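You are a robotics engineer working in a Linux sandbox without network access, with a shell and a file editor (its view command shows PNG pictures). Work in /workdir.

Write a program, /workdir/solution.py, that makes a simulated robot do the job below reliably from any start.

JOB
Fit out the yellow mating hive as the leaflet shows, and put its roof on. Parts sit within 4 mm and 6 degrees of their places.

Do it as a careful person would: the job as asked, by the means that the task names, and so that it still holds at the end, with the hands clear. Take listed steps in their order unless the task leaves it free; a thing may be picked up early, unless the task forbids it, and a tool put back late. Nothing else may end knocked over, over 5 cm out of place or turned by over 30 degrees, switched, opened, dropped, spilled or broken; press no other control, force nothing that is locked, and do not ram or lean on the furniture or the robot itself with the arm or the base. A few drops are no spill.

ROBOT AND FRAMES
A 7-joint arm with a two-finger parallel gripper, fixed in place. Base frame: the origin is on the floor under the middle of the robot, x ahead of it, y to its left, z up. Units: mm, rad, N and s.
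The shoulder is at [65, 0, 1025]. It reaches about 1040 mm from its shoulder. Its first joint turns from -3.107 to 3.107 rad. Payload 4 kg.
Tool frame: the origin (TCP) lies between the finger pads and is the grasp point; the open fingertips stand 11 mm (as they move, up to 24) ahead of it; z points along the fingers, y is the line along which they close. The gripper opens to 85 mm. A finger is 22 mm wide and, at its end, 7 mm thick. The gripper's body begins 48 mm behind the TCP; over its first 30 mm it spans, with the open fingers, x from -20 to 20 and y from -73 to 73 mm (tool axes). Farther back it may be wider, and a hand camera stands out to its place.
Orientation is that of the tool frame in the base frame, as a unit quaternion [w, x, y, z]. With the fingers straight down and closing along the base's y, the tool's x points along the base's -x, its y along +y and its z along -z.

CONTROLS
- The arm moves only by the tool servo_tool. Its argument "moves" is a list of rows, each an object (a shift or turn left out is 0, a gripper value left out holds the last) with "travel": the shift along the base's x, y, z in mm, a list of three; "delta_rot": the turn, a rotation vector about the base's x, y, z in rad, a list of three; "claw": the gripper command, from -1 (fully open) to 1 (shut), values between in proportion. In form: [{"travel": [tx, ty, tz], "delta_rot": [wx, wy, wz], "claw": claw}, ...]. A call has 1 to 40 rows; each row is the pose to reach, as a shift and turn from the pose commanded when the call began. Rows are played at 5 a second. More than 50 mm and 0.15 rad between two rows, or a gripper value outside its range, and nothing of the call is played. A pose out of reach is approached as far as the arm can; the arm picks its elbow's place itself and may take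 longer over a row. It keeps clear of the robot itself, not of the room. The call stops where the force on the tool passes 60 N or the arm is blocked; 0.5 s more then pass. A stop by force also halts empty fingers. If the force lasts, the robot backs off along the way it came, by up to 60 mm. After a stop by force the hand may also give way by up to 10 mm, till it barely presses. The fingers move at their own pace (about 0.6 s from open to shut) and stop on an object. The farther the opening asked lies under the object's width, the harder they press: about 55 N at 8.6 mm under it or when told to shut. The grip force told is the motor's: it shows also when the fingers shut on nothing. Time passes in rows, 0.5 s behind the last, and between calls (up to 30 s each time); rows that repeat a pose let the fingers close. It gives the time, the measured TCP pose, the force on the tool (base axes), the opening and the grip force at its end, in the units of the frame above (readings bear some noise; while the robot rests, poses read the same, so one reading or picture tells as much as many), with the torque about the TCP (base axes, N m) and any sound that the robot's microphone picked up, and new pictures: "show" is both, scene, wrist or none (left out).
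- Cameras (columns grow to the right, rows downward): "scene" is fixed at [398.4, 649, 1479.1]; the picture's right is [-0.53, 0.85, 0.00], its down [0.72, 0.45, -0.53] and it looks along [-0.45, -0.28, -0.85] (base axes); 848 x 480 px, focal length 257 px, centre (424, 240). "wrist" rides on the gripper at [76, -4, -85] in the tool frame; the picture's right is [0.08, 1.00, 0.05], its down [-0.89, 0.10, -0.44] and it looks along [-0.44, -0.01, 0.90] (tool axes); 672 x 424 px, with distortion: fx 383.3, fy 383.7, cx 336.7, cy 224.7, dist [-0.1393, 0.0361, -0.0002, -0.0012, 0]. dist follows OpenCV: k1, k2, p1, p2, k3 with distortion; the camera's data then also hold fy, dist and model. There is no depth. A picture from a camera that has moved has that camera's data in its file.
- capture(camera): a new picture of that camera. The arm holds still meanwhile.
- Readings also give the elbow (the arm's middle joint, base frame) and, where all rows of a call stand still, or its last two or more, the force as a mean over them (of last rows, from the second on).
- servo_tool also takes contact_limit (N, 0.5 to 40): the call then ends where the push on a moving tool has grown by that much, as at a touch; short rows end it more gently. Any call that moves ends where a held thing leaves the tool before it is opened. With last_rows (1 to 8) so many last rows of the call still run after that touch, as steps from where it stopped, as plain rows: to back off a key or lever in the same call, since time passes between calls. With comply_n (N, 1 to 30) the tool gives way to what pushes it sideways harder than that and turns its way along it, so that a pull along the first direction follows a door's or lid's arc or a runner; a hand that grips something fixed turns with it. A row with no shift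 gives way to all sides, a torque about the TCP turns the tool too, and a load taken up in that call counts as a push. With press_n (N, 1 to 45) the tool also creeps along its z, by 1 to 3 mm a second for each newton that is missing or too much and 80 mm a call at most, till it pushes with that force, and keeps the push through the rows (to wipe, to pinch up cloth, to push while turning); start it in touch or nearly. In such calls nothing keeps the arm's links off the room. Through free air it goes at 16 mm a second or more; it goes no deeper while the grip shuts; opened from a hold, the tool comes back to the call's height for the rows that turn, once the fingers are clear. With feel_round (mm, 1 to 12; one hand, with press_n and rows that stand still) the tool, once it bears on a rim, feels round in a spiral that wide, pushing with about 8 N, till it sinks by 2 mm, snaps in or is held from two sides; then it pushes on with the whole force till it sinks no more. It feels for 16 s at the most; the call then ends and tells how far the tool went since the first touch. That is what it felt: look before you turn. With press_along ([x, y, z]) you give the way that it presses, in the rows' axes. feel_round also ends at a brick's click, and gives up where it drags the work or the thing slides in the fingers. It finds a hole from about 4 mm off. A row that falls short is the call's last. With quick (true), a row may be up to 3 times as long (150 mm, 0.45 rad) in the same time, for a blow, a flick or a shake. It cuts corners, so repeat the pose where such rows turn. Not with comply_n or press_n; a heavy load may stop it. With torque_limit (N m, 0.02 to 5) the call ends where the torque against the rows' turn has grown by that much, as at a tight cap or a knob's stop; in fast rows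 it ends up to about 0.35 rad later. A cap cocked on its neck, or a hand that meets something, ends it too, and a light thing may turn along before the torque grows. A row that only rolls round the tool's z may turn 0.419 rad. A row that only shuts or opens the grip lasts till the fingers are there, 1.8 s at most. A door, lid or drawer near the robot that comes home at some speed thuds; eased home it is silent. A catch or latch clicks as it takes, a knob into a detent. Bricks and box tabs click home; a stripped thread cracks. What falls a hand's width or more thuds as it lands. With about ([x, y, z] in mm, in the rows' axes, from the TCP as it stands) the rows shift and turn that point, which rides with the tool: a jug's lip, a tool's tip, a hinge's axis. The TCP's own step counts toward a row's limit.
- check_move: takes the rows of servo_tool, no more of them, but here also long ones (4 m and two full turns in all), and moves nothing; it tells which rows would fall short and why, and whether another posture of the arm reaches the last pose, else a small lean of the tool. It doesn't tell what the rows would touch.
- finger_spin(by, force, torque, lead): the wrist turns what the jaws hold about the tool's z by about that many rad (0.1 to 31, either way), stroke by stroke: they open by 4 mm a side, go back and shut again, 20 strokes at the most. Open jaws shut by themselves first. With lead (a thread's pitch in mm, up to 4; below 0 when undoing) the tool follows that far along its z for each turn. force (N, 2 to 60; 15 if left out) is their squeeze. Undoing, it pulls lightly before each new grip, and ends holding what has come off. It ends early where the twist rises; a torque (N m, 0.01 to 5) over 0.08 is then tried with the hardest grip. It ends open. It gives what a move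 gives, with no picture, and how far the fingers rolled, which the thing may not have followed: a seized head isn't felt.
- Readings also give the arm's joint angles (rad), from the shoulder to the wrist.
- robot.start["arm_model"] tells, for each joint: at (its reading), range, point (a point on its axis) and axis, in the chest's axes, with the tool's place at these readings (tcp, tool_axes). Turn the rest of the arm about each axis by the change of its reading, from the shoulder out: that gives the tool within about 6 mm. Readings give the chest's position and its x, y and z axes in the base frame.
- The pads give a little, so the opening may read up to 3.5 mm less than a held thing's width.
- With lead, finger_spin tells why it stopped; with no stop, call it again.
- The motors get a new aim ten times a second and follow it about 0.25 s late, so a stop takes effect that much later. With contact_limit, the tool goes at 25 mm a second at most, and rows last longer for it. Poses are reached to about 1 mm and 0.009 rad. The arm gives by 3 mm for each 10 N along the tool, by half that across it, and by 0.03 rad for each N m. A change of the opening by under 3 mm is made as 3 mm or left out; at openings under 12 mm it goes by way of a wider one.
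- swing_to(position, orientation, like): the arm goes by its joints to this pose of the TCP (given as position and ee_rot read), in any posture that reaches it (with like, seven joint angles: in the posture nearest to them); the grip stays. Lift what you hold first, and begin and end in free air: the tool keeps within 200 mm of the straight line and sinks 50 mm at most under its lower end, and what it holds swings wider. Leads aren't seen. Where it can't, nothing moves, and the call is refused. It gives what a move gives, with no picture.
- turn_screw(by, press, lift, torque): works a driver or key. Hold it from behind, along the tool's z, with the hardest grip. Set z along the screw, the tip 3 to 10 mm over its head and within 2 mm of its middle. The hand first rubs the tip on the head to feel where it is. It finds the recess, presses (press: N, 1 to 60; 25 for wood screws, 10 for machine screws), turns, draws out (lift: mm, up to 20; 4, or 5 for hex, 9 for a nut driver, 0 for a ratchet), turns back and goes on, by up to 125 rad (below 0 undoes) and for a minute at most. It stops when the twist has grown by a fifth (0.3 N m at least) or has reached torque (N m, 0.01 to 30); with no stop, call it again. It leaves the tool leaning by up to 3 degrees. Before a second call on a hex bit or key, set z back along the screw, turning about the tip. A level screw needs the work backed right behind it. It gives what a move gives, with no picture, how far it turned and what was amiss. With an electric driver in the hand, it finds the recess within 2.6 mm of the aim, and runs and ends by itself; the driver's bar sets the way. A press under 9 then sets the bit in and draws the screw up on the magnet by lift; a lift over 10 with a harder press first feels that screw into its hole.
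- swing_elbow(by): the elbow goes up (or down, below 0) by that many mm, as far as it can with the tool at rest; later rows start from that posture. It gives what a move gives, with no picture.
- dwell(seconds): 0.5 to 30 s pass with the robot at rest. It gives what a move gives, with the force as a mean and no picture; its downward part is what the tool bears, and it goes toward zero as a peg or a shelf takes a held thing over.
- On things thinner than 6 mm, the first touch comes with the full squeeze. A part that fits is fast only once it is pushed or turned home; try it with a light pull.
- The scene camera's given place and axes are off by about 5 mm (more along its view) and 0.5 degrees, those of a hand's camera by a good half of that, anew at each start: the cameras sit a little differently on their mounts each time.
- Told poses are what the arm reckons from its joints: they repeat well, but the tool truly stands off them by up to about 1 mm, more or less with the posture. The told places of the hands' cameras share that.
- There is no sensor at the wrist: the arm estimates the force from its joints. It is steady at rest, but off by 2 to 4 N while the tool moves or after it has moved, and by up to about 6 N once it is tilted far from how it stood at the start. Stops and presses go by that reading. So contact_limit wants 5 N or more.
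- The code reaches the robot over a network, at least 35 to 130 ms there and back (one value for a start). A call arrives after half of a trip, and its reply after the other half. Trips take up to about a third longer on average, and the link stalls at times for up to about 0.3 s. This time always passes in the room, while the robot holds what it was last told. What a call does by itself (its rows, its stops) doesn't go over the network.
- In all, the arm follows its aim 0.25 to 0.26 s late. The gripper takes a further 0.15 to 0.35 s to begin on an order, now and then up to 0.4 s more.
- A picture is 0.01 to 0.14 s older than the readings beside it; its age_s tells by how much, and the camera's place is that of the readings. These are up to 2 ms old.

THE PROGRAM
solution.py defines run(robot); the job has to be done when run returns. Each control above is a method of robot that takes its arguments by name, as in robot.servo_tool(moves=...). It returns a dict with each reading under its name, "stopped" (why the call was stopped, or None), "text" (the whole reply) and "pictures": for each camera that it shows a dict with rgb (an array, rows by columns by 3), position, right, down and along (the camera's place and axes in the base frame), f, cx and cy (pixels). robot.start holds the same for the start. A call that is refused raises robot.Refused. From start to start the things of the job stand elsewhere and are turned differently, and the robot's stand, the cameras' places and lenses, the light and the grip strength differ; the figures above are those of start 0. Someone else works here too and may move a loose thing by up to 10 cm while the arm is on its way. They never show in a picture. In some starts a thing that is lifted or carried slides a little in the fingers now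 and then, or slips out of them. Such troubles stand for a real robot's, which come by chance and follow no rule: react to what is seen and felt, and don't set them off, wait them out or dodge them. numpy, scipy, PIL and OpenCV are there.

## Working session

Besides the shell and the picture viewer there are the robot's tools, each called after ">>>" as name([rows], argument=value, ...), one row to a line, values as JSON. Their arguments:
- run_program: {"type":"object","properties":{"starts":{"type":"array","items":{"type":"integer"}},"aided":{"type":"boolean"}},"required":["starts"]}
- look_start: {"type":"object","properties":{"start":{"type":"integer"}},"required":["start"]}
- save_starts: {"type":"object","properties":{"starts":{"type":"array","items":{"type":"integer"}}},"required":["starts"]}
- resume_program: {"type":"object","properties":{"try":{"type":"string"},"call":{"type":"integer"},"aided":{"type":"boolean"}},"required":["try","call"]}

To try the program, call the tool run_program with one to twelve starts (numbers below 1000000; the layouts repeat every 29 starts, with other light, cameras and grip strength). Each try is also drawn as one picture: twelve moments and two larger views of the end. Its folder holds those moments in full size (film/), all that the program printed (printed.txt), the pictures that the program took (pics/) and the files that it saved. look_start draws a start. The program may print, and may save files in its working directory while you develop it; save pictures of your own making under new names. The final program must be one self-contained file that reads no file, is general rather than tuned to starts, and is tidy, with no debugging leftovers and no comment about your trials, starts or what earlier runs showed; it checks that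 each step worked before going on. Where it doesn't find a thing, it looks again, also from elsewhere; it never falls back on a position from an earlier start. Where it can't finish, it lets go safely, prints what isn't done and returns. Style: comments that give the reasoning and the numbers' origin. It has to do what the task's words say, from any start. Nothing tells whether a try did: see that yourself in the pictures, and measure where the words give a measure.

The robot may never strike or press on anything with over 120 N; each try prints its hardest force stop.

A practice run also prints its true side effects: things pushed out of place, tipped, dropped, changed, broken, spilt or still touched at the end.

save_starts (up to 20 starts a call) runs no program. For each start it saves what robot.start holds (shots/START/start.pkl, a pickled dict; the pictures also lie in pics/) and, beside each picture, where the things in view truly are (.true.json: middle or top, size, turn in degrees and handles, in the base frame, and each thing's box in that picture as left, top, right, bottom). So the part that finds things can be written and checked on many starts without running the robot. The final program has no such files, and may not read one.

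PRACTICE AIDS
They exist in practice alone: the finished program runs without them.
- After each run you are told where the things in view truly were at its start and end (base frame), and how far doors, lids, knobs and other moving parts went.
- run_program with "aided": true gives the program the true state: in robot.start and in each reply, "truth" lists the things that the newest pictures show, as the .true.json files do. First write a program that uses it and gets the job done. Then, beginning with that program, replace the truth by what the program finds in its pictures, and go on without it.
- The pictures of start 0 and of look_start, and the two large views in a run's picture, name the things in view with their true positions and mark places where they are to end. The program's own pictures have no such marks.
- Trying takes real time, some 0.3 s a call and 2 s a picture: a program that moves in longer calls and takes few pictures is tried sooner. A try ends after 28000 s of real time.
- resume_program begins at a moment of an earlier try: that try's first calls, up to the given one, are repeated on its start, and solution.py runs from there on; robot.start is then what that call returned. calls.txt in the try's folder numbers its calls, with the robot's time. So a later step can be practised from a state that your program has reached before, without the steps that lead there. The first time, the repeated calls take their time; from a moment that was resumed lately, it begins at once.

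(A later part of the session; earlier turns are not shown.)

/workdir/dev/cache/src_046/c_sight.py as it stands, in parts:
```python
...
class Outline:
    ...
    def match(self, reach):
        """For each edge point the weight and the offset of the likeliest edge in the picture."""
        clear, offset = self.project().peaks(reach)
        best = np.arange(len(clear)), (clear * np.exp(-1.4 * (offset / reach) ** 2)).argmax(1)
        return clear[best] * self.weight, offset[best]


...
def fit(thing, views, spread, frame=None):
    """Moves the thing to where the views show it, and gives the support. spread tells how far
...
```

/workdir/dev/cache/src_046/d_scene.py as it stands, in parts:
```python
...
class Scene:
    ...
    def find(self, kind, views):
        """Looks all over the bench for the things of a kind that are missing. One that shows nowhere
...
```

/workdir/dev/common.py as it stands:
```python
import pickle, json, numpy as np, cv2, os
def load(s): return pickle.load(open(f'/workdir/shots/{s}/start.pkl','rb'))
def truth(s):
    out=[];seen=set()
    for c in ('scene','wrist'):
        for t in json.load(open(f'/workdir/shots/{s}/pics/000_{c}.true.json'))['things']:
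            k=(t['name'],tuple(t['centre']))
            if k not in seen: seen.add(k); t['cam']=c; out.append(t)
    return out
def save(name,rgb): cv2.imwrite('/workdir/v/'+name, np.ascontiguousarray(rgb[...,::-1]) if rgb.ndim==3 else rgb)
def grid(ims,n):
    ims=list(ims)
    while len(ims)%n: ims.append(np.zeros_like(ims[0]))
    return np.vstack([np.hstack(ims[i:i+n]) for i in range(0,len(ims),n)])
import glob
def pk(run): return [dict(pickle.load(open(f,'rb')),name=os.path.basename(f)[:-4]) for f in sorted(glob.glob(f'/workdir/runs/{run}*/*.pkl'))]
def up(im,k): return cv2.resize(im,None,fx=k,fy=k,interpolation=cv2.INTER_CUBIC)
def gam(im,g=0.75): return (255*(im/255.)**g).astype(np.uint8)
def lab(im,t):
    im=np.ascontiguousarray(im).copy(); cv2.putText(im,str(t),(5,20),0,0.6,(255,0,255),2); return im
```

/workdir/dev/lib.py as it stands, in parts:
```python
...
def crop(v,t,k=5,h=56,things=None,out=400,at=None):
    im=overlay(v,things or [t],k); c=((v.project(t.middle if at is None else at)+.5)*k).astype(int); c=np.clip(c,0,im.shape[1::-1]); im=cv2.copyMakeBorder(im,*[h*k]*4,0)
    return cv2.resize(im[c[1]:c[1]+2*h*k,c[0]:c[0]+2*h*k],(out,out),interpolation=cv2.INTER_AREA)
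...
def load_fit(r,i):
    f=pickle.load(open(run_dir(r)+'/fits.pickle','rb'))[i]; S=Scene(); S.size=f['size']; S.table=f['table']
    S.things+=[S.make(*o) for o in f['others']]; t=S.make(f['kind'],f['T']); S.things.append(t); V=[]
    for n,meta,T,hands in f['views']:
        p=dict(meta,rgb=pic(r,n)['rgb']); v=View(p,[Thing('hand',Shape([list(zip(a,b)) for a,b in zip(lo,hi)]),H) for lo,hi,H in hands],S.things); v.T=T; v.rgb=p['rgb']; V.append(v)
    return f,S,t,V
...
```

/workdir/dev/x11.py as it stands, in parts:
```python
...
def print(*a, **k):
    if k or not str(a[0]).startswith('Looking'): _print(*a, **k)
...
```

```bash
cd /workdir && export OMP_NUM_THREADS=1 && cat dev/g6.py && sh dev/lg.sh 046 7 && grep -n -E "hunt|TROUBLE|choose|DROPPED|^TAKE|^PUT|^DRAG" runs/046_start7/log.txt | sed -n 20,110p | cut -c1-170
```

```text
from f3 import *
def at_state(r,n):
    st=[s for s in pickle.load(open(run_dir(r)+'/states.pickle','rb')) if s['n']<=n][-1]; S=scene_of(st); return S,planner_of(r,st,S)
def setarm(P,T): P.arm.T=P.arm.aim=T; P.arm.angles=P.arm.joints(T)
if __name__=='__main__':
  for r,n in (('34_0',288),('34_10',158),('34_2',321)):
    S,P=at_state(r,n); e=S.all('excluder')[0]; fin=seats_of(S,'excluder'); g,seat=P.choose(e,[fin],[]); a=P.arm
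    P.held,P.grip=e,g; a.opening=3; T=P.above(entered(e,Seat(None,e.T),g).T@g.T); setarm(P,T); G=P.above(moved(seat_pose(seat)@g.T,130*Z))
    print(r,a.wrist(T),a.slack(T),a.angles,a.joints(G))
    rb=S.all('robot')[0]
    print([(round(P.headroom(a.tool(q))),round(P.bodies(a.tool(q))[0].gap(rb)),round(mast_room(a.upper*bent(*q[:2])[:,2],a.wrist(a.tool(q)))[0])) for q in np.linspace(a.angles,a.joints(G),10)])
    try: print(len(P.route(G)))
    except Trouble: print('none')
== 7 |ex >h 0 |fe >h !!fit9 feeder r.take 0.67(236) 0.78(261) 0.15(288) ERR -47.2,41.3,0.9/0.1!! update(feeder True 0.74 moved 66) >h !!SLIP!! hunt0(.18 o1 T0 e1 T0) >h 0 |fr >h 4 |fr >h -2 |fr >h DROP hunt1(.04 o20 T88 e0 T88) >N(67+21) -1 >h !!SLIP!! hunt2(.16 o66 T87 e0 T88) >N(67+35) !!SLIP!! hunt3(.14 o98 T89 e1 T88) hunt4(.18 o0 T88 e1 T88) hunt5(.16 o0 T88 e1 T88) >N(59+26) -1 >h !!SLIP!! hunt6(.17 o74 T88 e0 T88) >N(67+36) !!SLIP!! hunt7(.13 o102 T89 e1 T88) hunt8(.18 o0 T88 e1 T88) >N(50+35) -1 >h hold(-1,0,-5|-0) -1 |sl >b DROP hunt9(.18 o105 T76 e1 T76) hunt10(.18 o0 T76 e2 T76) >b 0 >h DROP hunt11(.17 o141 T90 e1 T90) hunt12(.21 o0 T90 e2 T90) >b 22 21 21 21 21 21 21 21 21 21 21 
178:TAKE frame cpu 74
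187:PUT cpu 75
217:  choose 127+100 [  0.    0.   97.8] lean 0 w 21 True hive
218:TAKE frame cpu 79
227:PUT cpu 80
258:  choose 127+110 [  0.    0.   97.8] lean 0 w 21 True hive
259:TAKE frame cpu 85
267:PUT cpu 85
269:DROPPED frame after 1
270:TROUBLE the part has slipped out of the fingers
271:TAKE_STOCK frame cpu 85
272:PUT_BACK cpu 85
281:  hunt1 frame 4 w 0.048 [ 306.   526.4  106.6] off 20 tilt 88 ERR -0.0,0.4,0.4/-1.2 tilt 88
294:  choose 67+21 [25.5 -0.  79.5] lean 90 w 10 True None
295:TAKE frame cpu 113
304:PUT cpu 113
330:  choose 127+108 [  0.    0.   97.8] lean 0 w 21 True hive
331:TAKE frame cpu 116
340:PUT cpu 116
343:TROUBLE the part has slipped out of the fingers
344:TAKE_STOCK frame cpu 116
345:PUT_BACK cpu 116
357:  hunt2 frame 4 w 0.165 [ 574.6 -163.2    8.2] off 66 tilt 87 ERR -0.4,-0.2,0.1/-3.1 tilt 88
369:  choose 67+35 [25.5 -0.  79.5] lean 90 w 10 True None
370:TAKE frame cpu 146
379:PUT cpu 147
386:TROUBLE the part has slipped out of the fingers
387:TAKE_STOCK frame cpu 147
388:PUT_BACK cpu 147
401:  hunt3 frame 4 w 0.146 [ 714.5 -158.4    9.5] off 98 tilt 89 ERR 0.5,-0.4,1.4/-4.5 tilt 88
407:  hunt4 frame 4 w 0.183 [ 714.4 -158.5    9.2] off 0 tilt 88 ERR 0.4,-0.5,1.1/1.8 tilt 88
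420:  hunt5 frame 4 w 0.161 [ 714.5 -158.4    9.2] off 0 tilt 88 ERR 0.5,-0.4,1.0/-5.7 tilt 88
425:  choose 59+26 [27.9 -7.5 79.5] lean 90 w 10 True None
426:TAKE frame cpu 209
437:PUT cpu 210
465:  choose 119+101 [  0.    2.4  99. ] lean 7 w 21 True hive
466:TAKE frame cpu 211
475:PUT cpu 212
478:TROUBLE the part has slipped out of the fingers
479:TAKE_STOCK frame cpu 212
480:PUT_BACK cpu 212
492:  hunt6 frame 4 w 0.174 [ 595.2 -170.1    8.5] off 74 tilt 88 ERR 0.2,-0.1,0.4/3.4 tilt 88
503:  choose 67+36 [25.5 -0.  79.5] lean 90 w 10 True None
504:TAKE frame cpu 239
513:PUT cpu 239
520:TROUBLE the part has slipped out of the fingers
521:TAKE_STOCK frame cpu 239
522:PUT_BACK cpu 239
533:  hunt7 frame 4 w 0.133 [ 718.5 -191.7    9. ] off 102 tilt 89 ERR 0.5,0.3,0.9/-11.2 tilt 88
539:  hunt8 frame 4 w 0.186 [ 718.3 -191.6    9. ] off 0 tilt 88 ERR 0.3,0.4,0.9/3.3 tilt 88
550:  choose 50+35 [-25.5  -0.   79.5] lean 90 w 10 True None
551:TAKE frame cpu 282
561:PUT cpu 283
587:  choose 119+101 [  0.    2.4  99. ] lean 7 w 21 True hive
588:TAKE frame cpu 285
597:PUT cpu 286
629:  choose 115+72 [  0.   14.2  70.9] lean 75 w 42 True block
634:TAKE slide cpu 291
643:PUT cpu 291
648:DROPPED slide after 6
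649:TROUBLE the part has slipped out of the fingers
650:TAKE_STOCK slide cpu 291
651:PUT_BACK cpu 291
661:  hunt9 slide 4 w 0.181 [ 190.   728.6    3.5] off 105 tilt 76 ERR -0.0,0.6,1.3/-0.4 tilt 76
668:  hunt10 slide 4 w 0.189 [ 189.6  728.4    4. ] off 0 tilt 76 ERR -0.4,0.4,1.9/-0.4 tilt 76
683:  choose 106+94 [  0.   12.   75.5] lean 55 w 42 True block
688:TAKE slide cpu 323
697:PUT cpu 324
724:  choose 121+111 [  0.  -17.9  88.9] lean 10 w 15 True hive
725:TAKE slide cpu 326
734:PUT cpu 326
738:DROPPED slide after 21
739:TROUBLE the part has slipped out of the fingers
740:TAKE_STOCK slide cpu 327
741:PUT_BACK cpu 327
750:  hunt11 slide 4 w 0.176 [ 559.7  410.9    9.3] off 141 tilt 90 ERR -0.3,-0.1,1.2/-0.2 tilt 90
757:  hunt12 slide 4 w 0.215 [ 559.6  411.1   10. ] off 0 tilt 90 ERR -0.4,0.1,1.8/-0.3 tilt 90
771:  choose 86+95 [  0.  -29.2  80.5] lean 60 w 15 True block
776:TAKE slide cpu 361
787:PUT cpu 362
926:TROUBLE the slide stops 22 mm above its place
927:TAKE_STOCK slide cpu 378
928:PUT_BACK cpu 378
930:PUT cpu 378
962:  hunt13 slide 4 w 0.213 [ 559.6  411.1    9.6] off 0 tilt 90 ERR -0.4,0.1,1.4/-0.1 tilt 90
970:  choose 68+101 [  0.  -28.4  83. ] lean 50 w 15 True block
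975:TAKE slide cpu 398
988:PUT cpu 399
1128:TROUBLE the slide stops 20 mm above its place
1129:TAKE_STOCK slide cpu 418
1130:PUT_BACK cpu 418
```

```bash
cd /workdir && sed -n 771,822p runs/046_start7/log.txt | cut -c1-190; sed -n 1128,1400p runs/046_start7/log.txt | grep -E "hunt|TROUBLE|choose|DROPPED|^TAKE|^PUT|^DRAG|height" | cut -c1-150
```

```text
  choose 86+95 [  0.  -29.2  80.5] lean 60 w 15 True block
   #724 t1720 swun [ 186.  633.  929.] e [-0.3  0.4  0.5] [-0.3 -5.2 -2. ] F [-0.7, -0.3, 0.0] w 85.2
   #726 t1723 swun [ 232.  558.  935.] e [ 0.2 -0.2  0.1] [ 2.  -5.5  1.2] F [-3.3, 1.2, 0.1] w 85.2
   #727 t1726 swun [ 272.  480.  956.] e [-0.1 -0.5  0.2] [ 1.1 -1.6 -1.3] F [-2.0, 1.9, -1.7] w 85.2
  fit76 block r.inspect [725, 728] 0.79(382) 0.66(332) [0.2 -0.0 -0.1 | -0.0 -0.0 0.1] ERR -0.4,-0.4,1.1/0.4 tilt 0
TAKE slide cpu 361
   #729 t1728 grip [ 272.  480.  956.] e [-0.2 -0.4  0.1] [ 1.1 -2.2  1.2] F [-1.8, 1.9, -1.6] w 39.6
   #730 t1731 swun [ 349.  492.  924.] e [-0.4  0.1 -0.2] [ 0.4 -1.7 -4.5] F [-1.9, -0.7, 0.7] w 39.6
   #731 t1734 swun [ 441.  485.  900.] e [-0.1  0.3 -0.6] [ 1.  -3.   1.4] F [-3.0, -0.7, 0.0] w 39.6
   #732 t1738 swun [ 522.  462.  896.] e [-0.  -0.1 -0.2] [-1.7  1.9  2.6] F [-3.0, -0.4, 0.5] w 39.6
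   #733 t1742 play [ 522.  462.  810.] e [-0.   0.   0.1] [-1.3  1.7  0.9] F [-1.5, -0.5, 2.3] w 39.6
  fit77 slide r.take [719, 723, 734] 0.76(85) 0.79(85) 0.68(93) [0.1 0.1 0.0 | 0.1 -0.1 0.0] ERR -0.6,-0.1,1.3/-0.2 tilt 90
   #735 t1743 play [ 526.  456.  797.] e [-0.  -0.6 -0.7] [-3.9  0.9 -1.7] F [-1.2, 0.2, 0.5] w 39.6
   #736 t1746 play [ 536.  443.  771.] e [-0.2 -0.7  0.1] [-2.4  0.7  1.4] F [-0.6, 0.7, -0.7] w 39.6
   #737 t1747 grip [ 536.  443.  771.] e [-0.2 -0.6  0.3] [-2.4  0.7  1.4] F [-0.9, 0.8, -0.9] w 15.2
   #738 t1749 play [ 536.  444.  800.] e [-0.3  0.1 -0.4] [-2.4  0.7  1.4] F [-1.3, 0.0, -1.8] w 15.2
PUT cpu 362
   #739 t1754 play [ 535.  444.  902.] e [-0.6  0.2  0.2] [-2.4  0.7  1.4] F [-1.7, 0.5, -1.1] w 15.2
   #740 t1756 swun [ 480.  458.  934.] e [-0.2  0.1  0.2] [ 0.1  2.8  1.4] F [0.1, 0.0, 0.3] w 15.2
   #741 t1758 swun [ 424.  473.  953.] e [ 0.3 -0.   0.1] [ 3.3  0.9  0.6] F [-1.6, -0.5, -0.4] w 15.2
   #742 t1760 swun [ 368.  488.  958.] e [ 0.2 -0.5  0. ] [ 1.8 -4.2  1.8] F [-1.4, 0.7, -2.8] w 15.2
   #743 t1762 swun [ 310.  503.  958.] e [-0.5  0.2 -0.1] [-0.8  3.2  3.1] F [-0.5, 1.8, -2.4] w 15.2
   #744 t1764 swun [ 254.  518.  957.] e [-0.5 -0.6  0. ] [-0.7  4.3 -1.1] F [-1.8, 2.4, 0.3] w 15.2
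   #745 t1765 swun [ 198.  533.  954.] e [ 0.2  0.1 -0.3] [ 2.2 -1.3 -0.5] F [-1.1, 3.7, -1.2] w 15.2
   #746 t1767 swun [ 141.  549.  951.] e [-0.5  0.3 -0. ] [-1.5  1.4 -2.3] F [-1.3, 3.3, -1.1] w 15.2
  fit78 slide c._ [747] 0.70(61) [-0.2 -0.1 -0.0 | -0.1 -0.0 0.0] ERR 0.0,-0.3,0.1/0.3 tilt 0
  hold [0.0 0.2 0.1 | -0.0 0.1 0.0] total [0.0 0.2 0.1 | -0.0 0.1 0.0]
  fit79 block r.look [747] 0.87(121) [-0.3 0.0 0.1 | -0.0 0.0 0.0] ERR -0.5,-0.2,1.2/0.4 tilt 0
   #748 t1773 play [ 142.  548.  854.] e [ 0.1 -0.1 -0.4] [-2.4  2.2 -2.5] F [-2.9, 3.4, 1.0] w 15.2
  fit80 slide c._ [749] 0.67(59) [-0.0 0.5 -2.7 | 0.1 0.0 0.0] ERR 1.9,1.8,0.6/0.3 tilt 5
  hold [2.2 -0.0 -1.7 | -0.0 -0.1 -0.0] total [2.2 0.2 -1.6 | -0.0 0.0 0.0]
  fit81 block r.look [749] 0.74(231) [-0.1 -0.3 -0.1 | 0.0 0.0 -0.1] ERR -0.9,-0.3,1.1/0.3 tilt 0
   #750 t1774 play [ 141.  548.  854.] e [-0.1 -0.7  0.2] [-1.3  1.1 -0.3] F [-2.8, 3.7, 0.7] w 15.2
   #751 t1776 play [ 141.  548.  850.] e [-0.3 -0.4 33.5] [-1.3  1.1 -0.3] F [-3.0, 3.0, 1.2] w 15.2 stopped in row 5: TOUCH
  height 21.5 [ 0.  0.]
   #752 t1777 play [ 141.  548.  856.] e [ 0.1 -0.3 -0.8] [-0.3  1.4 -1.9] F [-1.7, 2.9, -2.6] w 15.2
  fit82 slide c._ [753] 0.68(59) [-0.0 0.0 -0.0 | -0.0 0.0 0.0] ERR 2.0,1.2,0.3/0.3 tilt 5
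  hold [0.0 0.0 -0.0 | -0.0 0.0 -0.0] total [2.2 0.2 -1.6 | -0.0 0.0 -0.0]
  fit83 block r.look [753] 0.69(230) [0.1 -0.4 0.0 | 0.0 0.0 -0.0] ERR -1.1,-0.6,1.1/0.3 tilt 0
   #754 t1779 play [ 141.  548.  853.] e [ 0.2  0.1 -0.4] [-3.   0.7 -0.9] F [-2.1, 2.8, -0.7] w 15.2
   #755 t1780 play [ 141.  548.  850.] e [-0.2  0.1 33.3] [-1.4  1.2  0.1] F [-2.3, 2.6, 0.3] w 15.2 stopped in row 5: TOUCH
  height 21.3 [ 0.  0.]
   #756 t1782 play [ 141.  547.  857.] e [ 0.1 -0.5  0.2] [-0.4  1.5 -1.6] F [-1.9, 3.1, -2.8] w 15.2
  fit84 slide c._ [757] 0.65(59) [0.0 0.0 0.0 | 0.0 -0.0 0.0] ERR 2.0,2.0,-0.1/0.3 tilt 5
  hold [-0.0 -0.0 0.0 | 0.0 -0.0 0.0] total [2.2 0.1 -1.6 | -0.0 0.0 0.0]
  fit85 block r.look [757] 0.68(230) [-0.1 0.0 0.1 | 0.0 -0.0 0.0] ERR -1.1,-0.5,1.2/0.3 tilt 0
   #758 t1783 play [ 142.  549.  854.] e [ 0.2  0.4  0.3] [-3.   0.6 -0.9] F [-2.8, 2.8, -1.4] w 15.2
   #759 t1785 play [ 141.  548.  850.] e [-0.3  0.2 33.4] [-1.3  1.1  0.1] F [-2.6, 3.4, 0.2] w 15.2 stopped in row 5: TOUCH
  height 21.4 [ 0.   0.5]
   #760 t1786 play [ 141.  548.  856.] e [ 0.1 -0.2 -0.6] [-3.   0.6 -0.9] F [-2.0, 3.7, -2.7] w 15.2
  fit86 slide c._ [761] 0.65(59) [-0.0 0.0 -0.0 | 0.0 0.0 -0.0] ERR 2.5,1.4,0.5/0.3 tilt 5
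  hold [0.0 0.0 -0.0 | -0.0 -0.0 -0.0] total [2.2 0.2 -1.7 | -0.0 0.0 -0.0]
TROUBLE the slide stops 20 mm above its place
TAKE_STOCK slide cpu 418
PUT_BACK cpu 418
PUT cpu 418
  height 4.6 [ 0.  0.]
  choose 88+70 [  0.  -29.2  80.5] lean 60 w 15 True block
TAKE slide cpu 421
PUT cpu 421
TROUBLE the part has slipped out of the fingers
TAKE_STOCK slide cpu 421
PUT_BACK cpu 421
  hunt14 slide 4 w 0.127 [ 512.3  658.6    3.5] off 206 tilt 76 ERR 0.3,-0.4,1.4/0.2 tilt 76
  hunt15 slide 4 w 0.257 [ 512.6  658.8    3.2] off 0 tilt 76 ERR 0.6,-0.2,1.1/0.1 tilt 76
TROUBLE the slide can be neither gripped nor dragged to a better place
TAKE_STOCK slide cpu 472
PUT_BACK cpu 472
TROUBLE the slide can be neither gripped nor dragged to a better place
TAKE_STOCK slide cpu 492
PUT_BACK cpu 492
  hunt16 slide 4 w 0.226 [ 512.4  658.6    3.5] off 0 tilt 75 ERR 0.4,-0.4,1.4/0.3 tilt 76
TROUBLE the slide can be neither gripped nor dragged to a better place
TAKE_STOCK slide cpu 526
PUT_BACK cpu 526
TROUBLE the slide can be neither gripped nor dragged to a better place
TAKE_STOCK slide cpu 545
PUT_BACK cpu 545
TROUBLE the slide can be neither gripped nor dragged to a better place
TROUBLE FAILED slide
PUT_BACK cpu 565
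PUT_BACK cpu 565
```

```bash
cd /workdir && cat src/b_shapes.py
```

```text
# ----------------------------------------------------------------------------------- shapes

class Shape:
    """A union of boxes, each given as (x span, y span, z span[, material])."""

    def __init__(self, boxes):
        spans = np.sort(np.array([box[:3] for box in boxes], float), axis=2)
        self.lo, self.hi = spans[..., 0], spans[..., 1]
        self.material = np.array([box[3] if len(box) > 3 else 0 for box in boxes])
        self.corners = np.array([c for box in spans for c in itertools.product(*box)])
        self.middle = (self.lo.min(0) + self.hi.max(0)) / 2
        self.radius = np.linalg.norm(self.corners - self.middle, axis=1).max()

    def hides(self, eye, points):
        """Which of the points lie behind the shape, seen from the eye."""
        rays = points - eye
        rays = np.where(abs(rays) < 1e-9, 1e-9, rays)[:, None]
        a, b = (self.lo - eye) / rays, (self.hi - eye) / rays
        enter, leave = np.minimum(a, b).max(2), np.maximum(a, b).min(2)
        return ((0 < enter) & (enter < np.minimum(leave, 1))).any(1)


class Model(Shape):
    """A shape with points, some 5 mm apart, on those edges that can show in a picture."""

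    def __init__(self, boxes, least=1):
        super().__init__(boxes)
        samples = {}
        for (lo, hi), a, i, j in itertools.product(zip(self.lo, self.hi), range(3), (0, 1), (0, 1)):
            along, u, v = np.roll(np.eye(3), -a, axis=0)
            start = lo + (hi - lo) * (i * u + j * v)
            u, v = u * (2 * i - 1), v * (2 * j - 1)
            quarters = np.array([-u - v, u - v, u + v, v - u])
            count = max(int((hi[a] - lo[a]) / 5) + 1, least)
            for step in (np.arange(count) + 0.5) / count:
                point = start + step * (hi - lo) * along
                probes = (point + 0.05 * quarters)[:, None]
                inside = ((probes > self.lo) & (probes < self.hi)).all(2)
                filled = inside.any(1)
                flush = filled.sum() == 2 and np.ptp(self.material[inside.argmax(1)][filled]) == 0
                if not (flush or filled.all()):
                    samples[tuple(point.round(1))] = (
                        point, along, u, v, unit(quarters[~filled].sum(0)), filled.sum() == 1)
        # u and v are the normals of the two faces that meet at the edge.
        self.points, self.along, self.u, self.v, self.out, self.convex = map(
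            np.array, zip(*samples.values()))
        self.points -= 0.35 * self.out * self.convex[:, None]     # outer edges are a little blunt

    def aspects(self):
        """For a 9 x 9 x 9 grid of directions, how well each edge point shows from there."""
        def weights(side):
            silhouette = (self.u @ side) * (self.v @ side) < 0
            return ~self.hides(self.middle + 350 * side, self.points + 0.75 * self.out) * (0.5 + 0.5 * silhouette)

        return np.reshape([weights(unit(np.array(cell) - 3.99)) for cell in np.ndindex(9, 9, 9)], (9, 9, 9, -1))

    def scaled(self, size):
        twin = copy.copy(self)
        for name in ('lo', 'hi', 'corners', 'middle', 'radius', 'points'):
            setattr(twin, name, getattr(self, name) * size)
        return twin


class Thing:
    """A shape at a pose."""

    def __init__(self, kind, shape, T, found=True):
        self.kind, self.shape, self.T = kind, shape, T
        self.holder = None      # the thing in which it has been set
        self.found = found      # else the pose is no more than a guess

    def at(self, T):
        return Thing(self.kind, self.shape, T)

    @property
    def middle(self):
        return apply(self.T, self.shape.middle)

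    @property
    def heights(self):
        return apply(self.T, self.shape.corners)[:, 2]

    def hides(self, eye, points):
        back = inverse(self.T)
        return self.shape.hides(apply(back, eye), apply(back, points))

    def gap(self, other):
        """A lower bound of the distance to another thing, by separating axes; below 0 they overlap."""
        a, b = self.shape, other.shape
        rough = np.linalg.norm(self.middle - other.middle) - a.radius - b.radius
        if rough > 40:
            return rough
        T = inverse(self.T) @ other.T
        axes = np.vstack([np.eye(3), T[:3, :3].T, np.cross(np.eye(3)[:, None], T[:3, :3].T).reshape(9, 3)])
        axes = unit(axes[np.linalg.norm(axes, axis=1) > 1e-3]).T
        apart = abs(((a.lo + a.hi) / 2 @ axes)[:, None] - apply(T, (b.lo + b.hi) / 2) @ axes)
        reach = ((a.hi - a.lo) @ abs(axes))[:, None] + (b.hi - b.lo) @ abs(T[:3, :3].T @ axes)
        return (apart - reach / 2).max(2).min()


def span(half, middle=0):
    return middle - half, middle + half


# The kit's measures were taken from close pictures, and are given for its largest size. All of
# it comes at one common size between 0.92 and 1, which the program measures. Each origin lies
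# in the middle of the thing's underside. The hive's x points to the feeder's end, and its
# entrance is on the side of -y.
RIM, LEDGE, NOTCH, FLOOR = 116, 110, 100, 10          # heights in the hive
NOTCHES, GROOVE, ENTRANCE = (-80, -40, 0), 28, -40    # places along the hive
WALL, GUIDE_GAP, GUIDE_TOP = 69.6, 4.6, 45            # the outer wall and the slide's guides
SLOT_FLOOR, SLOT_TOP, SHORT_SLOT = 6, 28, -70         # the slotted block
EAVES = 14                                            # how far the roof comes down over the rim
SIDES = (-1, 1)


def hive_boxes():
    boxes = [(span(112), span(WALL), (0, FLOOR)),
             (span(40, ENTRANCE), (-WALL, -WALL - 30), (0, FLOOR))]
    ends = [-100] + [x + s * 12 for x in NOTCHES for s in SIDES] + [100]
    lip = -WALL - GUIDE_GAP
    for s in SIDES:
        lining = (s * 57.5, s * 65.5)
        boxes += [((s * 108, s * 112), span(WALL), (FLOOR, RIM)),
                  (span(108), (s * 65.5, s * WALL), (FLOOR, RIM)),
                  ((s * 100, s * 108), span(65.5), (FLOOR, LEDGE), 1),
                  (span(100), lining, (FLOOR, NOTCH), 1),
                  (span(2.4, ENTRANCE + s * 25.8), (-WALL, lip), (FLOOR, GUIDE_TOP), 2),
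                  (span(5.1, ENTRANCE + s * 23.1), (lip, lip - 3.3), (FLOOR, GUIDE_TOP), 2)]
        boxes += [(ends[i:i + 2], lining, (NOTCH, LEDGE), 1) for i in (0, 2, 4, 6)]
        boxes += [(span(2.5, GROOVE + k * 5), (s * 51.5, s * 57.5), (FLOOR, 92), 2) for k in SIDES]
    return boxes


def stand_boxes():
    boxes = [(span(85), span(69.5), (0, 8))]
    for s in SIDES:
        rail = (s * 57.5, s * 69.5)
        boxes += [(span(7, k * 78), rail, (8, 86)) for k in SIDES] + [(span(85), rail, (86, 99))]
        boxes += [(x, rail, (99, 104)) for x in ((-85, -68), (-42, -13), (13, 42), (68, 85))]
    return boxes


MODELS = {
    'hive': Model(hive_boxes()),
    'stand': Model(stand_boxes()),
    'block': Model([(span(40), span(105), (0, SLOT_FLOOR))]
                   + [(span(6.2, s * 7.95), (-19.5, 104.5), (SLOT_FLOOR, SLOT_TOP)) for s in SIDES]
                   + [(span(30), span(6.2, SHORT_SLOT + s * 7.95), (SLOT_FLOOR, SLOT_TOP))
                      for s in SIDES]),
    'excluder': Model([(span(1.5), span(56), (0, 97))], least=5),      # held, it shows edge on
    'feeder': Model([(span(29), span(55), (0, 27)), (span(26), span(6), (27, 92))]
                    + [(span(1.5, s * 27.5), span(55), (27, 70)) for s in SIDES]
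                    + [(span(26), span(1.5, s * 53.5), (27, 70)) for s in SIDES]),
    'frame': Model([(span(11), span(64.5), (78, 88)), (span(8), span(53), (0, 5)),
                    (span(1), span(47), (5, 78), 1)]
                   + [(span(8), span(3, s * 50), (5, 78)) for s in SIDES]),
    'slide': Model([(span(22), span(1.5), (0, 84)), (span(8), (-17.8, -1.5), (65.8, 83.4))]),
    'crown board': Model([(span(106.5), span(64), (0, 5)), (span(40), span(9), (5, 19), 1)]),
    'roof': Model([(span(119), span(76.5), (27, 34)), (span(122), span(79.5), (34, 35)), (span(60), span(11), (35, 53))]
                  + [box for s in SIDES for wall, z in ((4, (0, EAVES)), (12, (EAVES, 27)))
                     for box in (((s * 119, s * (119 - wall)), span(76.5), z),
                                 (span(119 - wall), (s * 76.5, s * (76.5 - wall)), z))]),
}

PAD, PAD_THICK, PAD_LONG, WIDEST = 11, 7, 38, 85      # a finger pad (half width), the opening


def tip_ahead(opening):
    """How far the fingertips stand ahead of the TCP: they swing on 57 mm links, from the given
    11 mm when open to 24 mm when shut."""
    return min(24.0, np.sqrt(57 ** 2 - (opening / 2 - 5) ** 2) - 32)


@functools.lru_cache(None)
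def hand_shape(opening, lens, pads=True):
    """The hand in the tool's frame: given measures, and beyond them what the scene camera shows."""
    tip, half = tip_ahead(opening), opening / 2
    boxes = [(span(14.5), span(max(half + 31, 66)), (-92, tip - 62)),     # outer finger links
             (span(20), span(max(half + 8, 30)), (-92, tip - 62)),         # inner ones
             (span(27), span(38), (-90, -78)),                             # the round, tapering body
             (span(39), span(26), (-125, -90)), (span(31), span(41), (-125, -90)),
             (span(46), span(46), (-350, -125)),
             ((-62, -39), span(18), (-130, -80)),                          # plug
             (span(48), (46, 84), (-200, -130)),                           # sensor housing
             ((39, lens[0] + 26), span(17, lens[1]), (-135, lens[2] - 12)),
             (span(20, lens[0]), span(17, lens[1]), (lens[2] - 12, lens[2] + 6))]   # camera
    for s in SIDES:
        boxes += [(span(wide), (s * max(half - inward, 0), s * (half + out)), (tip - 62, tip - back))
                  for wide, inward, out, back in ((20, 15, 0, 52), (20, 0, 21, PAD_LONG), (14.5, 0, 34, PAD_LONG))]
        if pads:
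            boxes += [(span(PAD), (s * half, s * (half + PAD_THICK)), (tip - PAD_LONG, tip)),
                      (span(8), (s * half, s * (half + 13)), (tip - PAD_LONG, tip - 5.5))]     # its backing
    return Shape(boxes)
```

```bash
cd /workdir && cat src/c_sight.py
```

```text
# ---------------------------------------------------------------- fitting shapes to pictures

# The two strongly coloured parts: two colour ratios (as logarithms) that mark them; the least that
# these reach from afar and from close by, where grazing sight pales the excluder; and what an edge
# still counts without a change of colour, as a bench may be as red as the slide.
HUES = {'excluder': (((-1, 1, 0), (0, 1, -1)), 0.08, -0.2, 0),
        'slide': (((1, -1, 0), (1, 0, -1)), 0.3, 0.3, 0.6)}


def logarithm(light):
    """In logarithms an edge has the same contrast in light and shade. The offset quiets the grain."""
    return np.log(np.maximum(light, 0) + 25)


class View:
    """A picture of the hand's camera, with what may hide something in it: the hand with its
    load as they stood then, and the things."""

    def __init__(self, picture, hand, things):
        self.hand, self.things = hand, things
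        axes = square(np.column_stack([picture['right'], picture['down'], picture['along']]))
        self.T = self.told = pose(picture['position'], axes)
        self.focus = np.array([picture['f'], picture.get('fy', picture['f'])])
        self.centre = np.array([picture['cx'], picture['cy']]) - 0.5    # to pixel middles
        self.distortion = picture.get('dist', np.zeros(5))
        self.image = cv2.GaussianBlur(np.float32(picture['rgb']), (0, 0), 0.6)

    def project(self, points):
        p = apply(inverse(self.T), points)
        x, y = np.moveaxis(p[..., :2] / np.maximum(p[..., 2:], 1), -1, 0)
        k1, k2, p1, p2, k3 = self.distortion
        r = np.minimum(x * x + y * y, 3.5)       # the polynomial holds only within the picture
        k = 1 + r * (k1 + r * (k2 + r * k3)) + 2 * np.clip(p1 * y + p2 * x, -0.02, 0.02)
        return np.stack([x * k + p2 * r, y * k + p1 * r], -1) * self.focus + self.centre

    def sees(self, points, things):
        pixels = self.project(points)
        seen = ((pixels > 4) & (pixels < np.array(self.image.shape[1::-1]) - 5)).all(1)
        seen &= (points - self.T[:3, 3]) @ self.T[:3, 2] > 20
        for thing in things:
            if seen.any():
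                seen[seen] = ~thing.hides(self.T[:3, 3], points[seen])
        return seen

    def light(self, pixels):
        return cv2.remap(self.image, np.float32(pixels), None, cv2.INTER_CUBIC,
                         borderMode=cv2.BORDER_REPLICATE)


class Outline:
    """Those edge points of a thing that show in a view, and what the picture holds across them."""

    def __init__(self, view, thing):
        self.view, self.thing = view, thing
        shape = thing.shape
        others = [other for other in view.hand + view.things if other.found and other.shape is not shape]
        points = apply(thing.T, shape.points + 0.75 * shape.out)
        # Other things are given some slack, as the poses of things in touch may overlap a little.
        self.seen = view.sees(points, [thing]) & view.sees(points + 4 * unit(view.T[:3, 3] - points), others)
        rays = apply(inverse(thing.T), view.T[:3, 3]) - shape.points
        silhouette = shape.convex & ((rays * shape.u).sum(1) * (rays * shape.v).sum(1) < 0)
        self.weight = np.where(silhouette, 1, 0.5)[self.seen]     # creases show by shading only
        if thing.kind in HUES:
            beyond = shape.points + 0.75 * shape.out - 0.5 * rays
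            self.contour = (silhouette & ~shape.hides(shape.points[0] + rays[0], beyond))[self.seen]
            self.weight *= np.where(self.contour, 1, 0.5)
        # A point counts by the pixels that it stands for, so edges seen end on count little.
        self.distance = np.linalg.norm(rays[self.seen], axis=1)
        pixels = 5 * view.focus[0] * np.linalg.norm(np.cross(shape.along, rays)[self.seen], axis=1) / self.distance ** 2
        self.weight *= np.minimum(pixels / 4, np.sqrt(pixels / 4))

    def project(self):
        """Brings the pixels up to date, and the gain: pixels across the edge for 1 mm of shift."""
        shape, T = self.thing.shape, self.thing.T
        self.points = apply(T, shape.points[self.seen])
        self.pixels = self.view.project(self.points)
        slopes = (self.view.project(self.points[:, None] + 0.1 * np.eye(3)) - self.pixels[:, None]) * 10
        self.tangent = unit(np.einsum('ni,nij->nj', shape.along[self.seen] @ T[:3, :3].T, slopes))
        self.normal = self.tangent[:, ::-1] * (-1, 1)
        self.gain = np.einsum('nij,nj->ni', slopes, self.normal)
        return self

    def leverage(self, frame):
        """Pixels across the edge for a shift along, and a turn about, each axis of a frame."""
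        torque = np.cross(self.points - frame[:3, 3], self.gain)
        return np.hstack([self.gain @ frame[:3, :3], torque @ frame[:3, :3]])

    def peaks(self, reach):
        """In half pixels from -reach to reach across each edge point: how clear an edge the
        picture has there (0 to 1), and its exact offset."""
        steps = np.arange(-reach - 2, reach + 2.1, 0.5)
        across = self.pixels[:, None] + steps[:, None] * self.normal[:, None]
        light = sum(self.view.light(across + s * self.tangent[:, None]) for s in (-1.5, 0, 1.5)) / 3
        change = np.linalg.norm(light[:, 4:-2] - light[:, 2:-4], axis=2)
        a, b, c = change[:, :-2], change[:, 1:-1], change[:, 2:]
        colours = logarithm(light)
        contrast = ((colours[:, 5:-3] - colours[:, 3:-5]) ** 2).sum(2)
        # Grain and wood texture stay under 0.05 a pixel; real edges lie at 0.1 to 0.6.
        clear = ((b > a) & (b >= c)) * contrast / (contrast + 0.07 ** 2)
        if self.thing.kind in HUES:
            # The part's colour has to end at its contour, and to go on across its other edges.
            ratios, afar, close, plain = HUES[self.thing.kind]
            hue = ((colours + 0.3 * (light > 249)) @ np.float32(ratios).T).min(2)    # allows for overexposure
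            outward = (self.thing.shape.out[self.seen] @ self.thing.T[:3, :3].T * self.gain).sum(1) > 0
            inner, outer = np.where(outward[:, None], (hue[:, :-8], hue[:, 8:]), (hue[:, 8:], hue[:, :-8]))
            fall = (inner - outer) / np.maximum(inner, 0.3)
            clear *= inner > np.where(self.distance[:, None] < 220, close, afar)
            clear *= np.clip(np.where(self.contour[:, None], 4 * fall, 2 - 3 * abs(fall)), plain, 1)
        return clear, steps[4:-4] + np.clip(0.25 * (a - c) / np.minimum(a - 2 * b + c, -1e-9), -0.5, 0.5)

    def match(self, reach):
        """For each edge point the weight and the offset of the likeliest edge in the picture."""
        clear, offset = self.project().peaks(reach)
        best = np.arange(len(clear)), (clear * np.exp(-1.4 * (offset / reach) ** 2)).argmax(1)
        return clear[best] * self.weight, offset[best]


def outlines(views, thing):
    return [line for line in (Outline(view, thing) for view in views) if len(line.weight) > 5]


def nudged(T, frame, step):
    """The pose after a shift and a turn (six numbers) in the axes of a frame."""
    T = frame @ moved(pose(), step[:3], step[3:]) @ inverse(frame) @ T
    return pose(T[:3, 3], square(T[:3, :3]))      # rounding errors would multiply from fit to fit


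def robust_step(A, offset, weight, gone, spread, reach):
    """Least squares that discount stray edges. The unknowns have gone that far from their first
    guess, and are expected within spread of it."""
    step = np.zeros(len(spread))
    for _ in range(5):
        trust = weight / (1 + (4 * (offset - A @ step) / reach) ** 2) ** 2
        step = np.linalg.solve(A.T * trust @ A + np.diag(spread ** -2.0),
                               A.T @ (trust * offset) - gone / spread ** 2)
    return step


def search(lines, frame, spread):
    """The step within spread that lays most edge points on edges. A random search that narrows
    down, as least squares alone would settle on a neighbouring parallel edge."""
    A = np.vstack([line.project().leverage(frame) for line in lines]) * spread
    lengths = np.linalg.norm(A, axis=1)
    telling = np.flatnonzero(lengths > 0.1 * lengths.max())
    travel = np.sqrt((lengths[telling] ** 2).mean())
    reach = int(min(2.2 * travel, 70)) + 3
    clear = np.vstack([line.peaks(reach)[0] * line.weight[:, None] for line in lines])
    random = np.random.default_rng(0)
    some = random.permutation(telling)[:300]
    A, clear = np.float32(2 * A[some]), np.float32(clear[some])
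    starts = np.arange(len(A)) * clear.shape[1]
    steps = np.vstack([np.zeros(6), random.uniform(-1, 1, (2000, 6))])
    for width in 0.3 * 0.6 ** np.arange(6):
        blurred = cv2.GaussianBlur(clear, (0, 1), max(1.6, 0.8 * width * travel)).ravel()
        columns = np.clip(np.float32(steps) @ A.T + 2 * reach + 0.5, 0, 4 * reach).astype(int)
        score = blurred[starts + columns].sum(1) * (1 - 0.01 * (steps ** 2).sum(1))     # ties go to short steps
        best = steps[np.argsort(-score)[:30]]
        steps = np.vstack([best, np.repeat(best, 25, 0) + width * random.normal(size=(750, 6))])
        steps = np.clip(steps, -1.2, 1.2)
    return best[0] * spread


def support(lines):
    """The share of the edge points that have an edge of the picture within about a pixel. It is
    taken for the worst of the thing's axes, as a shift along some edges leaves those in place."""
    if not lines:
        return 0
    clear, offset = np.hstack([line.match(2) for line in lines])
    found, weight = clear * np.exp(-0.5 * offset ** 2), np.hstack([line.weight for line in lines])
    overall = found.sum() / (weight.sum() + 8)      # a few points alone prove nothing
    telling = np.vstack([unit(line.gain @ line.thing.T[:3, :3]) ** 2 for line in lines])
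    return min(overall, ((found @ telling + 4 * overall) / (weight @ telling + 4)).min())


def fit(thing, views, spread, frame=None):
    """Moves the thing to where the views show it, and gives the support. spread tells how far
    it may be off, along and about the axes of frame (else the base's, at its middle)."""
    frame = pose(thing.middle) if frame is None else frame
    spread = np.array(spread, float)
    lines = outlines(views, thing)
    if not lines:
        return 0
    gone = search(lines, frame, spread)
    thing.T = nudged(thing.T, frame, gone)
    lines = outlines(views, thing)
    for reach in (4, 3, 2) if lines else ():
        weight, offset = np.hstack([line.match(reach) for line in lines])
        A = np.vstack([line.leverage(frame) for line in lines])
        weight /= 1 + (0.5 * A[:, :3]) ** 2 @ np.ones(3)      # from close by the model's own errors count
        step = robust_step(A, offset, weight, gone, spread / 2, reach)
        thing.T, gone = nudged(thing.T, frame, step), gone + step
    return support(lines)


def shows(view, thing):
    """The support that a view gives a thing within 2 mm of its pose."""
    before = thing.T
    rating = fit(thing, [view], (2, 2, 2, 0.01, 0.01, 0.01))
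    thing.T = before
    return rating


def best_fit(thing, views, trials, frame):
    """Fits a thing from several first guesses, and keeps the best supported pose. Each trial is
    a pose, the spreads of the fits that follow one another, and the support that it forfeits
    for being less likely."""
    rated = []
    for thing.T, spreads, doubt in trials:
        rated.append(([fit(thing, views, spread, frame) for spread in spreads][-1] - doubt, thing.T))
    thing.T = max(rated, key=lambda pair: pair[0])[1]


def looked_up(table, *index):
    """The entries nearest to fractional indices."""
    return table.take(np.ravel_multi_index([np.int32(i + 0.5) for i in index], table.shape, 'clip'))


class Clues:
    """The edges in a view that the known things do not account for, prepared for rating many
    poses of a shape at once. Only places within 300 mm of a point on the bench are considered."""

    def __init__(self, view, known, around):
        self.view, self.corner = view, around - (310, 310, 10)
        gx, gy = (cv2.Sobel(logarithm(view.image), -1, axis, 1 - axis) / 8 for axis in (1, 0))
        edges = cv2.Canny(np.int16(1000 * gx), np.int16(1000 * gy), 45, 100, L2gradient=True)
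        for line in (line for thing in known if thing.kind in MODELS for line in outlines([view], thing)):
            half = line.project().tangent * 3 * view.focus[0] / line.distance[:, None]
            strokes = np.stack([line.pixels - half, line.pixels + half], 1)
            cv2.polylines(edges, np.int32(strokes + 0.5), False, 0, 3)
        # For each of twelve directions, the distance to the nearest edge that runs about that way.
        doubled = np.stack([gy * gy - gx * gx, -2 * gx * gy, gx * gx + gy * gy], 3).sum(2)
        doubled = cv2.GaussianBlur(doubled, (0, 0), 1.5) * edges[..., None]
        self.distances = np.array([
            cv2.distanceTransform(np.uint8(doubled @ (np.cos(a), np.sin(a), -0.8) <= 0), cv2.DIST_L2, 3)
            for a in np.arange(12) * np.pi / 6])
        layers = self.corner + 10 + 10 * np.indices((61, 61, 25)).T.reshape(25, -1, 3)
        self.in_sight = np.pad(np.reshape([view.sees(layer, view.hand + known) for layer in layers], (25, 61, 61)).T, 1)

    def rate(self, shape, some, poses, slack):
        """For each pose, how well some of the shape's edge points lie within slack mm of the clues."""
        view, R = self.view, poses[:, :3, :3]
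        points = shape.points[some] @ R.transpose(0, 2, 1) + poses[:, None, :3, 3]
        pixels = view.project(points)
        across, down = (view.project(points + shape.along[some] @ R.transpose(0, 2, 1)) - pixels).T
        scale = view.focus[0] / np.linalg.norm(view.T[:3, 3] - points, axis=2).T
        side = unit(((view.T[:3, 3] - poses[:, None, :3, 3]) @ R)[:, 0] - shape.middle)
        weight = (looked_up(shape.aspects, *(4 + 4 * side.T), some[:, None])
                  * looked_up(self.in_sight, *(points - self.corner).T / 10)
                  * np.minimum(np.hypot(across, down) / scale, 1))
        direction = np.round(np.arctan2(down, across) * 12 / np.pi) % 12
        off = looked_up(self.distances, direction, *pixels.T[::-1]) / (scale * slack)
        return (weight * (np.maximum(1 - off ** 2, 0) - 0.25)).mean(0)     # chance gives about a quarter


def likely_poses(shape, clues, around, random):
    """Poses in which a fallen shape may lie near a point on the bench. Many random ones are rated,
    and the best of them are varied again and again, by less each time."""
    count, quarter_turns = 150000, Rotation.create_group('O')
    edge_points = np.flatnonzero(shape.convex)
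    centre = shape.points[edge_points].mean(0)

    def toppled(share, count):
        return Rotation.from_rotvec(random.choice(quarter_turns.as_rotvec(), count) * (random.random((count, 1)) < share))

    # It mostly lies roughly on one of its sides, and as often on the bench as on other things.
    turns = (Rotation.from_rotvec(random.normal(size=(count, 3)) * random.uniform(0, 0.7, (count, 1)))
             * Rotation.from_rotvec(random.uniform(0, 2 * np.pi, (count, 1)) * Z) * toppled(0.6, count))
    places = around + random.normal(size=(count, 3)) * random.uniform(30, 130, (count, 1)) * (1, 1, 0)
    places[:, 2] += np.maximum(random.uniform(-RIM, RIM, count), 0) - (turns.inv().apply(Z) @ (shape.corners - centre).T).min(1)
    for slack, points, keep in ((16, 40, 2000), (12, 48, 800), (9, 64, 400), (7, 64, 200), (5, 96, 100),
                                (4, 96, 50), (3, 128, 25), (3, 128, 10)):
        poses = np.tile(pose(), (len(places), 1, 1))
        poses[:, :3, :3], poses[:, :3, 3] = turns.as_matrix(), places - turns.apply(centre)
        some = edge_points[np.linspace(0, len(edge_points) - 1, points).astype(int)]
        rating = np.hstack([sum(clue.rate(shape, some, batch, slack) for clue in clues)
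                            for batch in np.array_split(poses, len(poses) // 400)])
        rating -= (poses[:, 2, :3] @ shape.corners.T).min(1) + poses[:, 2, 3] < around[2] - slack
        # Of poses that are much alike only one goes on, so that rivals stay in the race.
        order = np.argsort(-rating)
        likeness = np.int32(np.hstack([places / 25, 2 * poses[:, :3, 2], 2 * abs(poses[:, :3, 0])]))
        best = order[np.sort(np.unique(likeness[order], axis=0, return_index=True)[1])[:keep]]
        parents = np.resize(best, 2000 * slack)
        shifts, tilts = random.normal(0, slack / 2, (2, len(parents), 3))
        places = np.vstack([places[best], places[parents] + shifts])
        turns = Rotation.concatenate([turns[best], Rotation.from_rotvec(1.5 * tilts / shape.radius) * turns[parents]
                                      * toppled(0.2, len(parents))])
    return poses[best]
```

```bash
cd /workdir/dev && export OMP_NUM_THREADS=1 && cat > j1.py <<'E'
from lib import *
ims=[]
for i in (78,80):
    f,S,t,V=load_fit('46_7',i); v=V[0]
    ims+= [crop(v,t,5,80,things=[t],out=520)]
    print(f['truth'] and [ (o['centre'],o.get('tilt')) for o in f['truth'] if 'slide' in o['name']], t.middle)
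save('a.png',grid(ims,2))
E
python j1.py
```

```text
[([159.0, 562.0, 911.0], 0)] [159.04 561.68 911.07]
[([158.0, 560.0, 811.0], 5)] [159.95 561.77 811.59]
```

View /workdir/v/a.png

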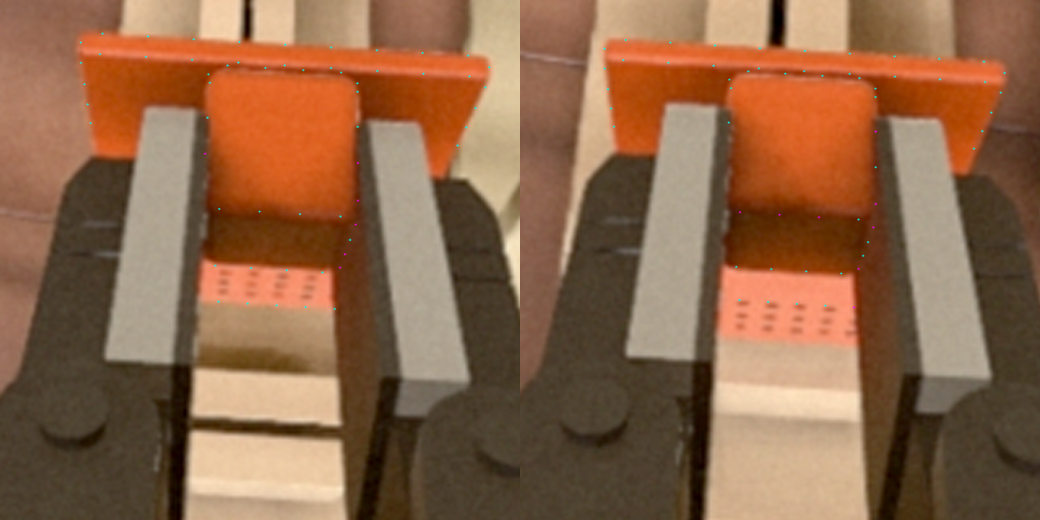

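```bash
cd /workdir/dev && export OMP_NUM_THREADS=1 && cat > j2.py <<'E'
from lib import *
import re
tot={}
for d in sorted(_g.glob('/workdir/runs/0[2-4]*_start*')):
    if not os.path.exists(d+'/fits.pickle'): continue
    try: F=pickle.load(open(d+'/fits.pickle','rb'))
    except Exception as e: continue
    ch=None; seen=False
    for l in open(d+'/log.txt'):
        l=l.strip()
        if l.startswith('choose'): ch=l; seen=False; cnt=False
        m=re.match(r'fit(\d+) (.*?) c\._ .*ERR (\S+) tilt (\d+)',l)
        if m and ch:
            f=F[int(m[1])]; mt=np.degrees(np.arccos(np.clip(f['T'][2,2],-1,1))); 
            if not cnt: tot[m[2]]=tot.get(m[2],0)+1; cnt=True
            if abs(mt-int(m[4]))>=1.6 and not seen:
                seen=True; print(os.path.basename(d),m[1],m[2],'model %.0f true %s'%(mt,m[4]),m[3],ch[ch.find('lean'):])
print(tot)
E
python j2.py
```

```text
Traceback (most recent call last):
  File "/workdir/dev/j2.py", line 4, in <module>
    for d in sorted(_g.glob('/workdir/runs/0[2-4]*_start*')):
                    ^^
NameError: name '_g' is not defined
```

```bash
cd /workdir/dev && export OMP_NUM_THREADS=1 && sed -i 's/_g.glob/glob.glob/' j2.py && python j2.py | cut -c1-120 | tail -60
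```

```text
034_start1 8 excluder model 0 true 2 -1.1,-0.4,7.0/0.2 lean 0 w 3 SCOOP103 hive
035_start72 45 slide model 0 true 2 -0.8,-0.4,-0.4/-0.4 lean 65 w 44 True block
035_start81 49 slide model 0 true 2 -0.9,-0.1,0.2/0.2 lean 55 w 41 True block
037_start82 53 slide model 0 true 2 -0.5,-0.0,1.0/-0.1 lean 0 w 15 True hive
037_start82 59 slide model 0 true 2 -0.9,1.0,3.7/0.3 lean 65 w 42 True block
037_start84 43 slide model 0 true 3 0.1,0.2,0.5/0.2 lean 65 w 42 True block
037_start84 85 slide model 2 true 0 -0.1,1.0,-0.8/-0.3 lean 5 w 15 True hive
037_start88 12 feeder model 0 true 2 -0.4,1.3,1.7/0.2 lean 21 w 12 True hive
037_start90 20 frame model 0 true 2 1.0,-0.1,0.6/-0.2 lean 0 w 21 True hive
038_start101 2 excluder model 1 true 4 2.0,-0.9,6.7/0.3 lean 28 w 3 True hive
038_start101 44 slide model 0 true 2 -0.1,-0.3,0.2/-0.6 lean 65 w 44 True block
038_start103 56 slide model 0 true 2 -0.5,-1.5,-0.5/0.0 lean 10 w 15 True hive
038_start104 62 slide model 2 true 0 -0.0,-0.4,-0.2/0.0 lean 0 w 15 True hive
038_start93 12 feeder model 0 true 2 0.2,-0.3,4.6/-0.1 lean 14 w 12 True hive
038_start93 36 frame model 0 true 2 -0.8,0.2,-0.6/0.3 lean 7 w 21 True hive
038_start95 20 frame model 0 true 2 -1.3,0.8,0.3/-0.7 lean 0 w 21 True hive
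038_start95 36 frame model 0 true 2 -1.2,0.3,0.6/-0.3 lean 0 w 21 True hive
038_start95 61 slide model 0 true 2 0.7,1.2,0.2/0.3 lean 5 w 15 True hive
038_start99 52 slide model 2 true 0 -0.6,0.6,-0.4/0.4 lean 15 w 15 True hive
040_start105 53 slide model 0 true 2 -0.2,-0.3,1.2/-0.7 lean 0 w 15 True hive
041_start12 28 frame model 0 true 2 0.8,-1.2,-0.1/0.2 lean 7 w 21 True hive
041_start15 9 excluder model 0 true 3 0.3,1.7,0.8/0.0 lean 0 w 3 True hive
041_start15 72 slide model 0 true 2 -0.9,-0.6,0.3/0.0 lean 10 w 15 True hive
041_start15 86 crown board model 0 true 2 -1.1,-0.2,2.2/-0.1 lean 0 w 17 True hive
041_start3 73 slide model 3 true 0 -1.8,2.1,0.1/-0.5 lean 10 w 16 True hive
041_start8 72 slide model 2 true 0 0.9,1.0,0.2/-0.4 lean 5 w 15 True hive
046_start7 80 slide model 0 true 5 1.9,1.8,0.6/0.3 lean 60 w 15 True block
046_start7 120 slide model 0 true 4 -2.4,-1.4,0.5/-0.5 lean 50 w 15 True block
{'excluder': 71, 'feeder': 61, 'frame': 181, 'slide': 114, 'crown board': 52, 'roof': 52}
```

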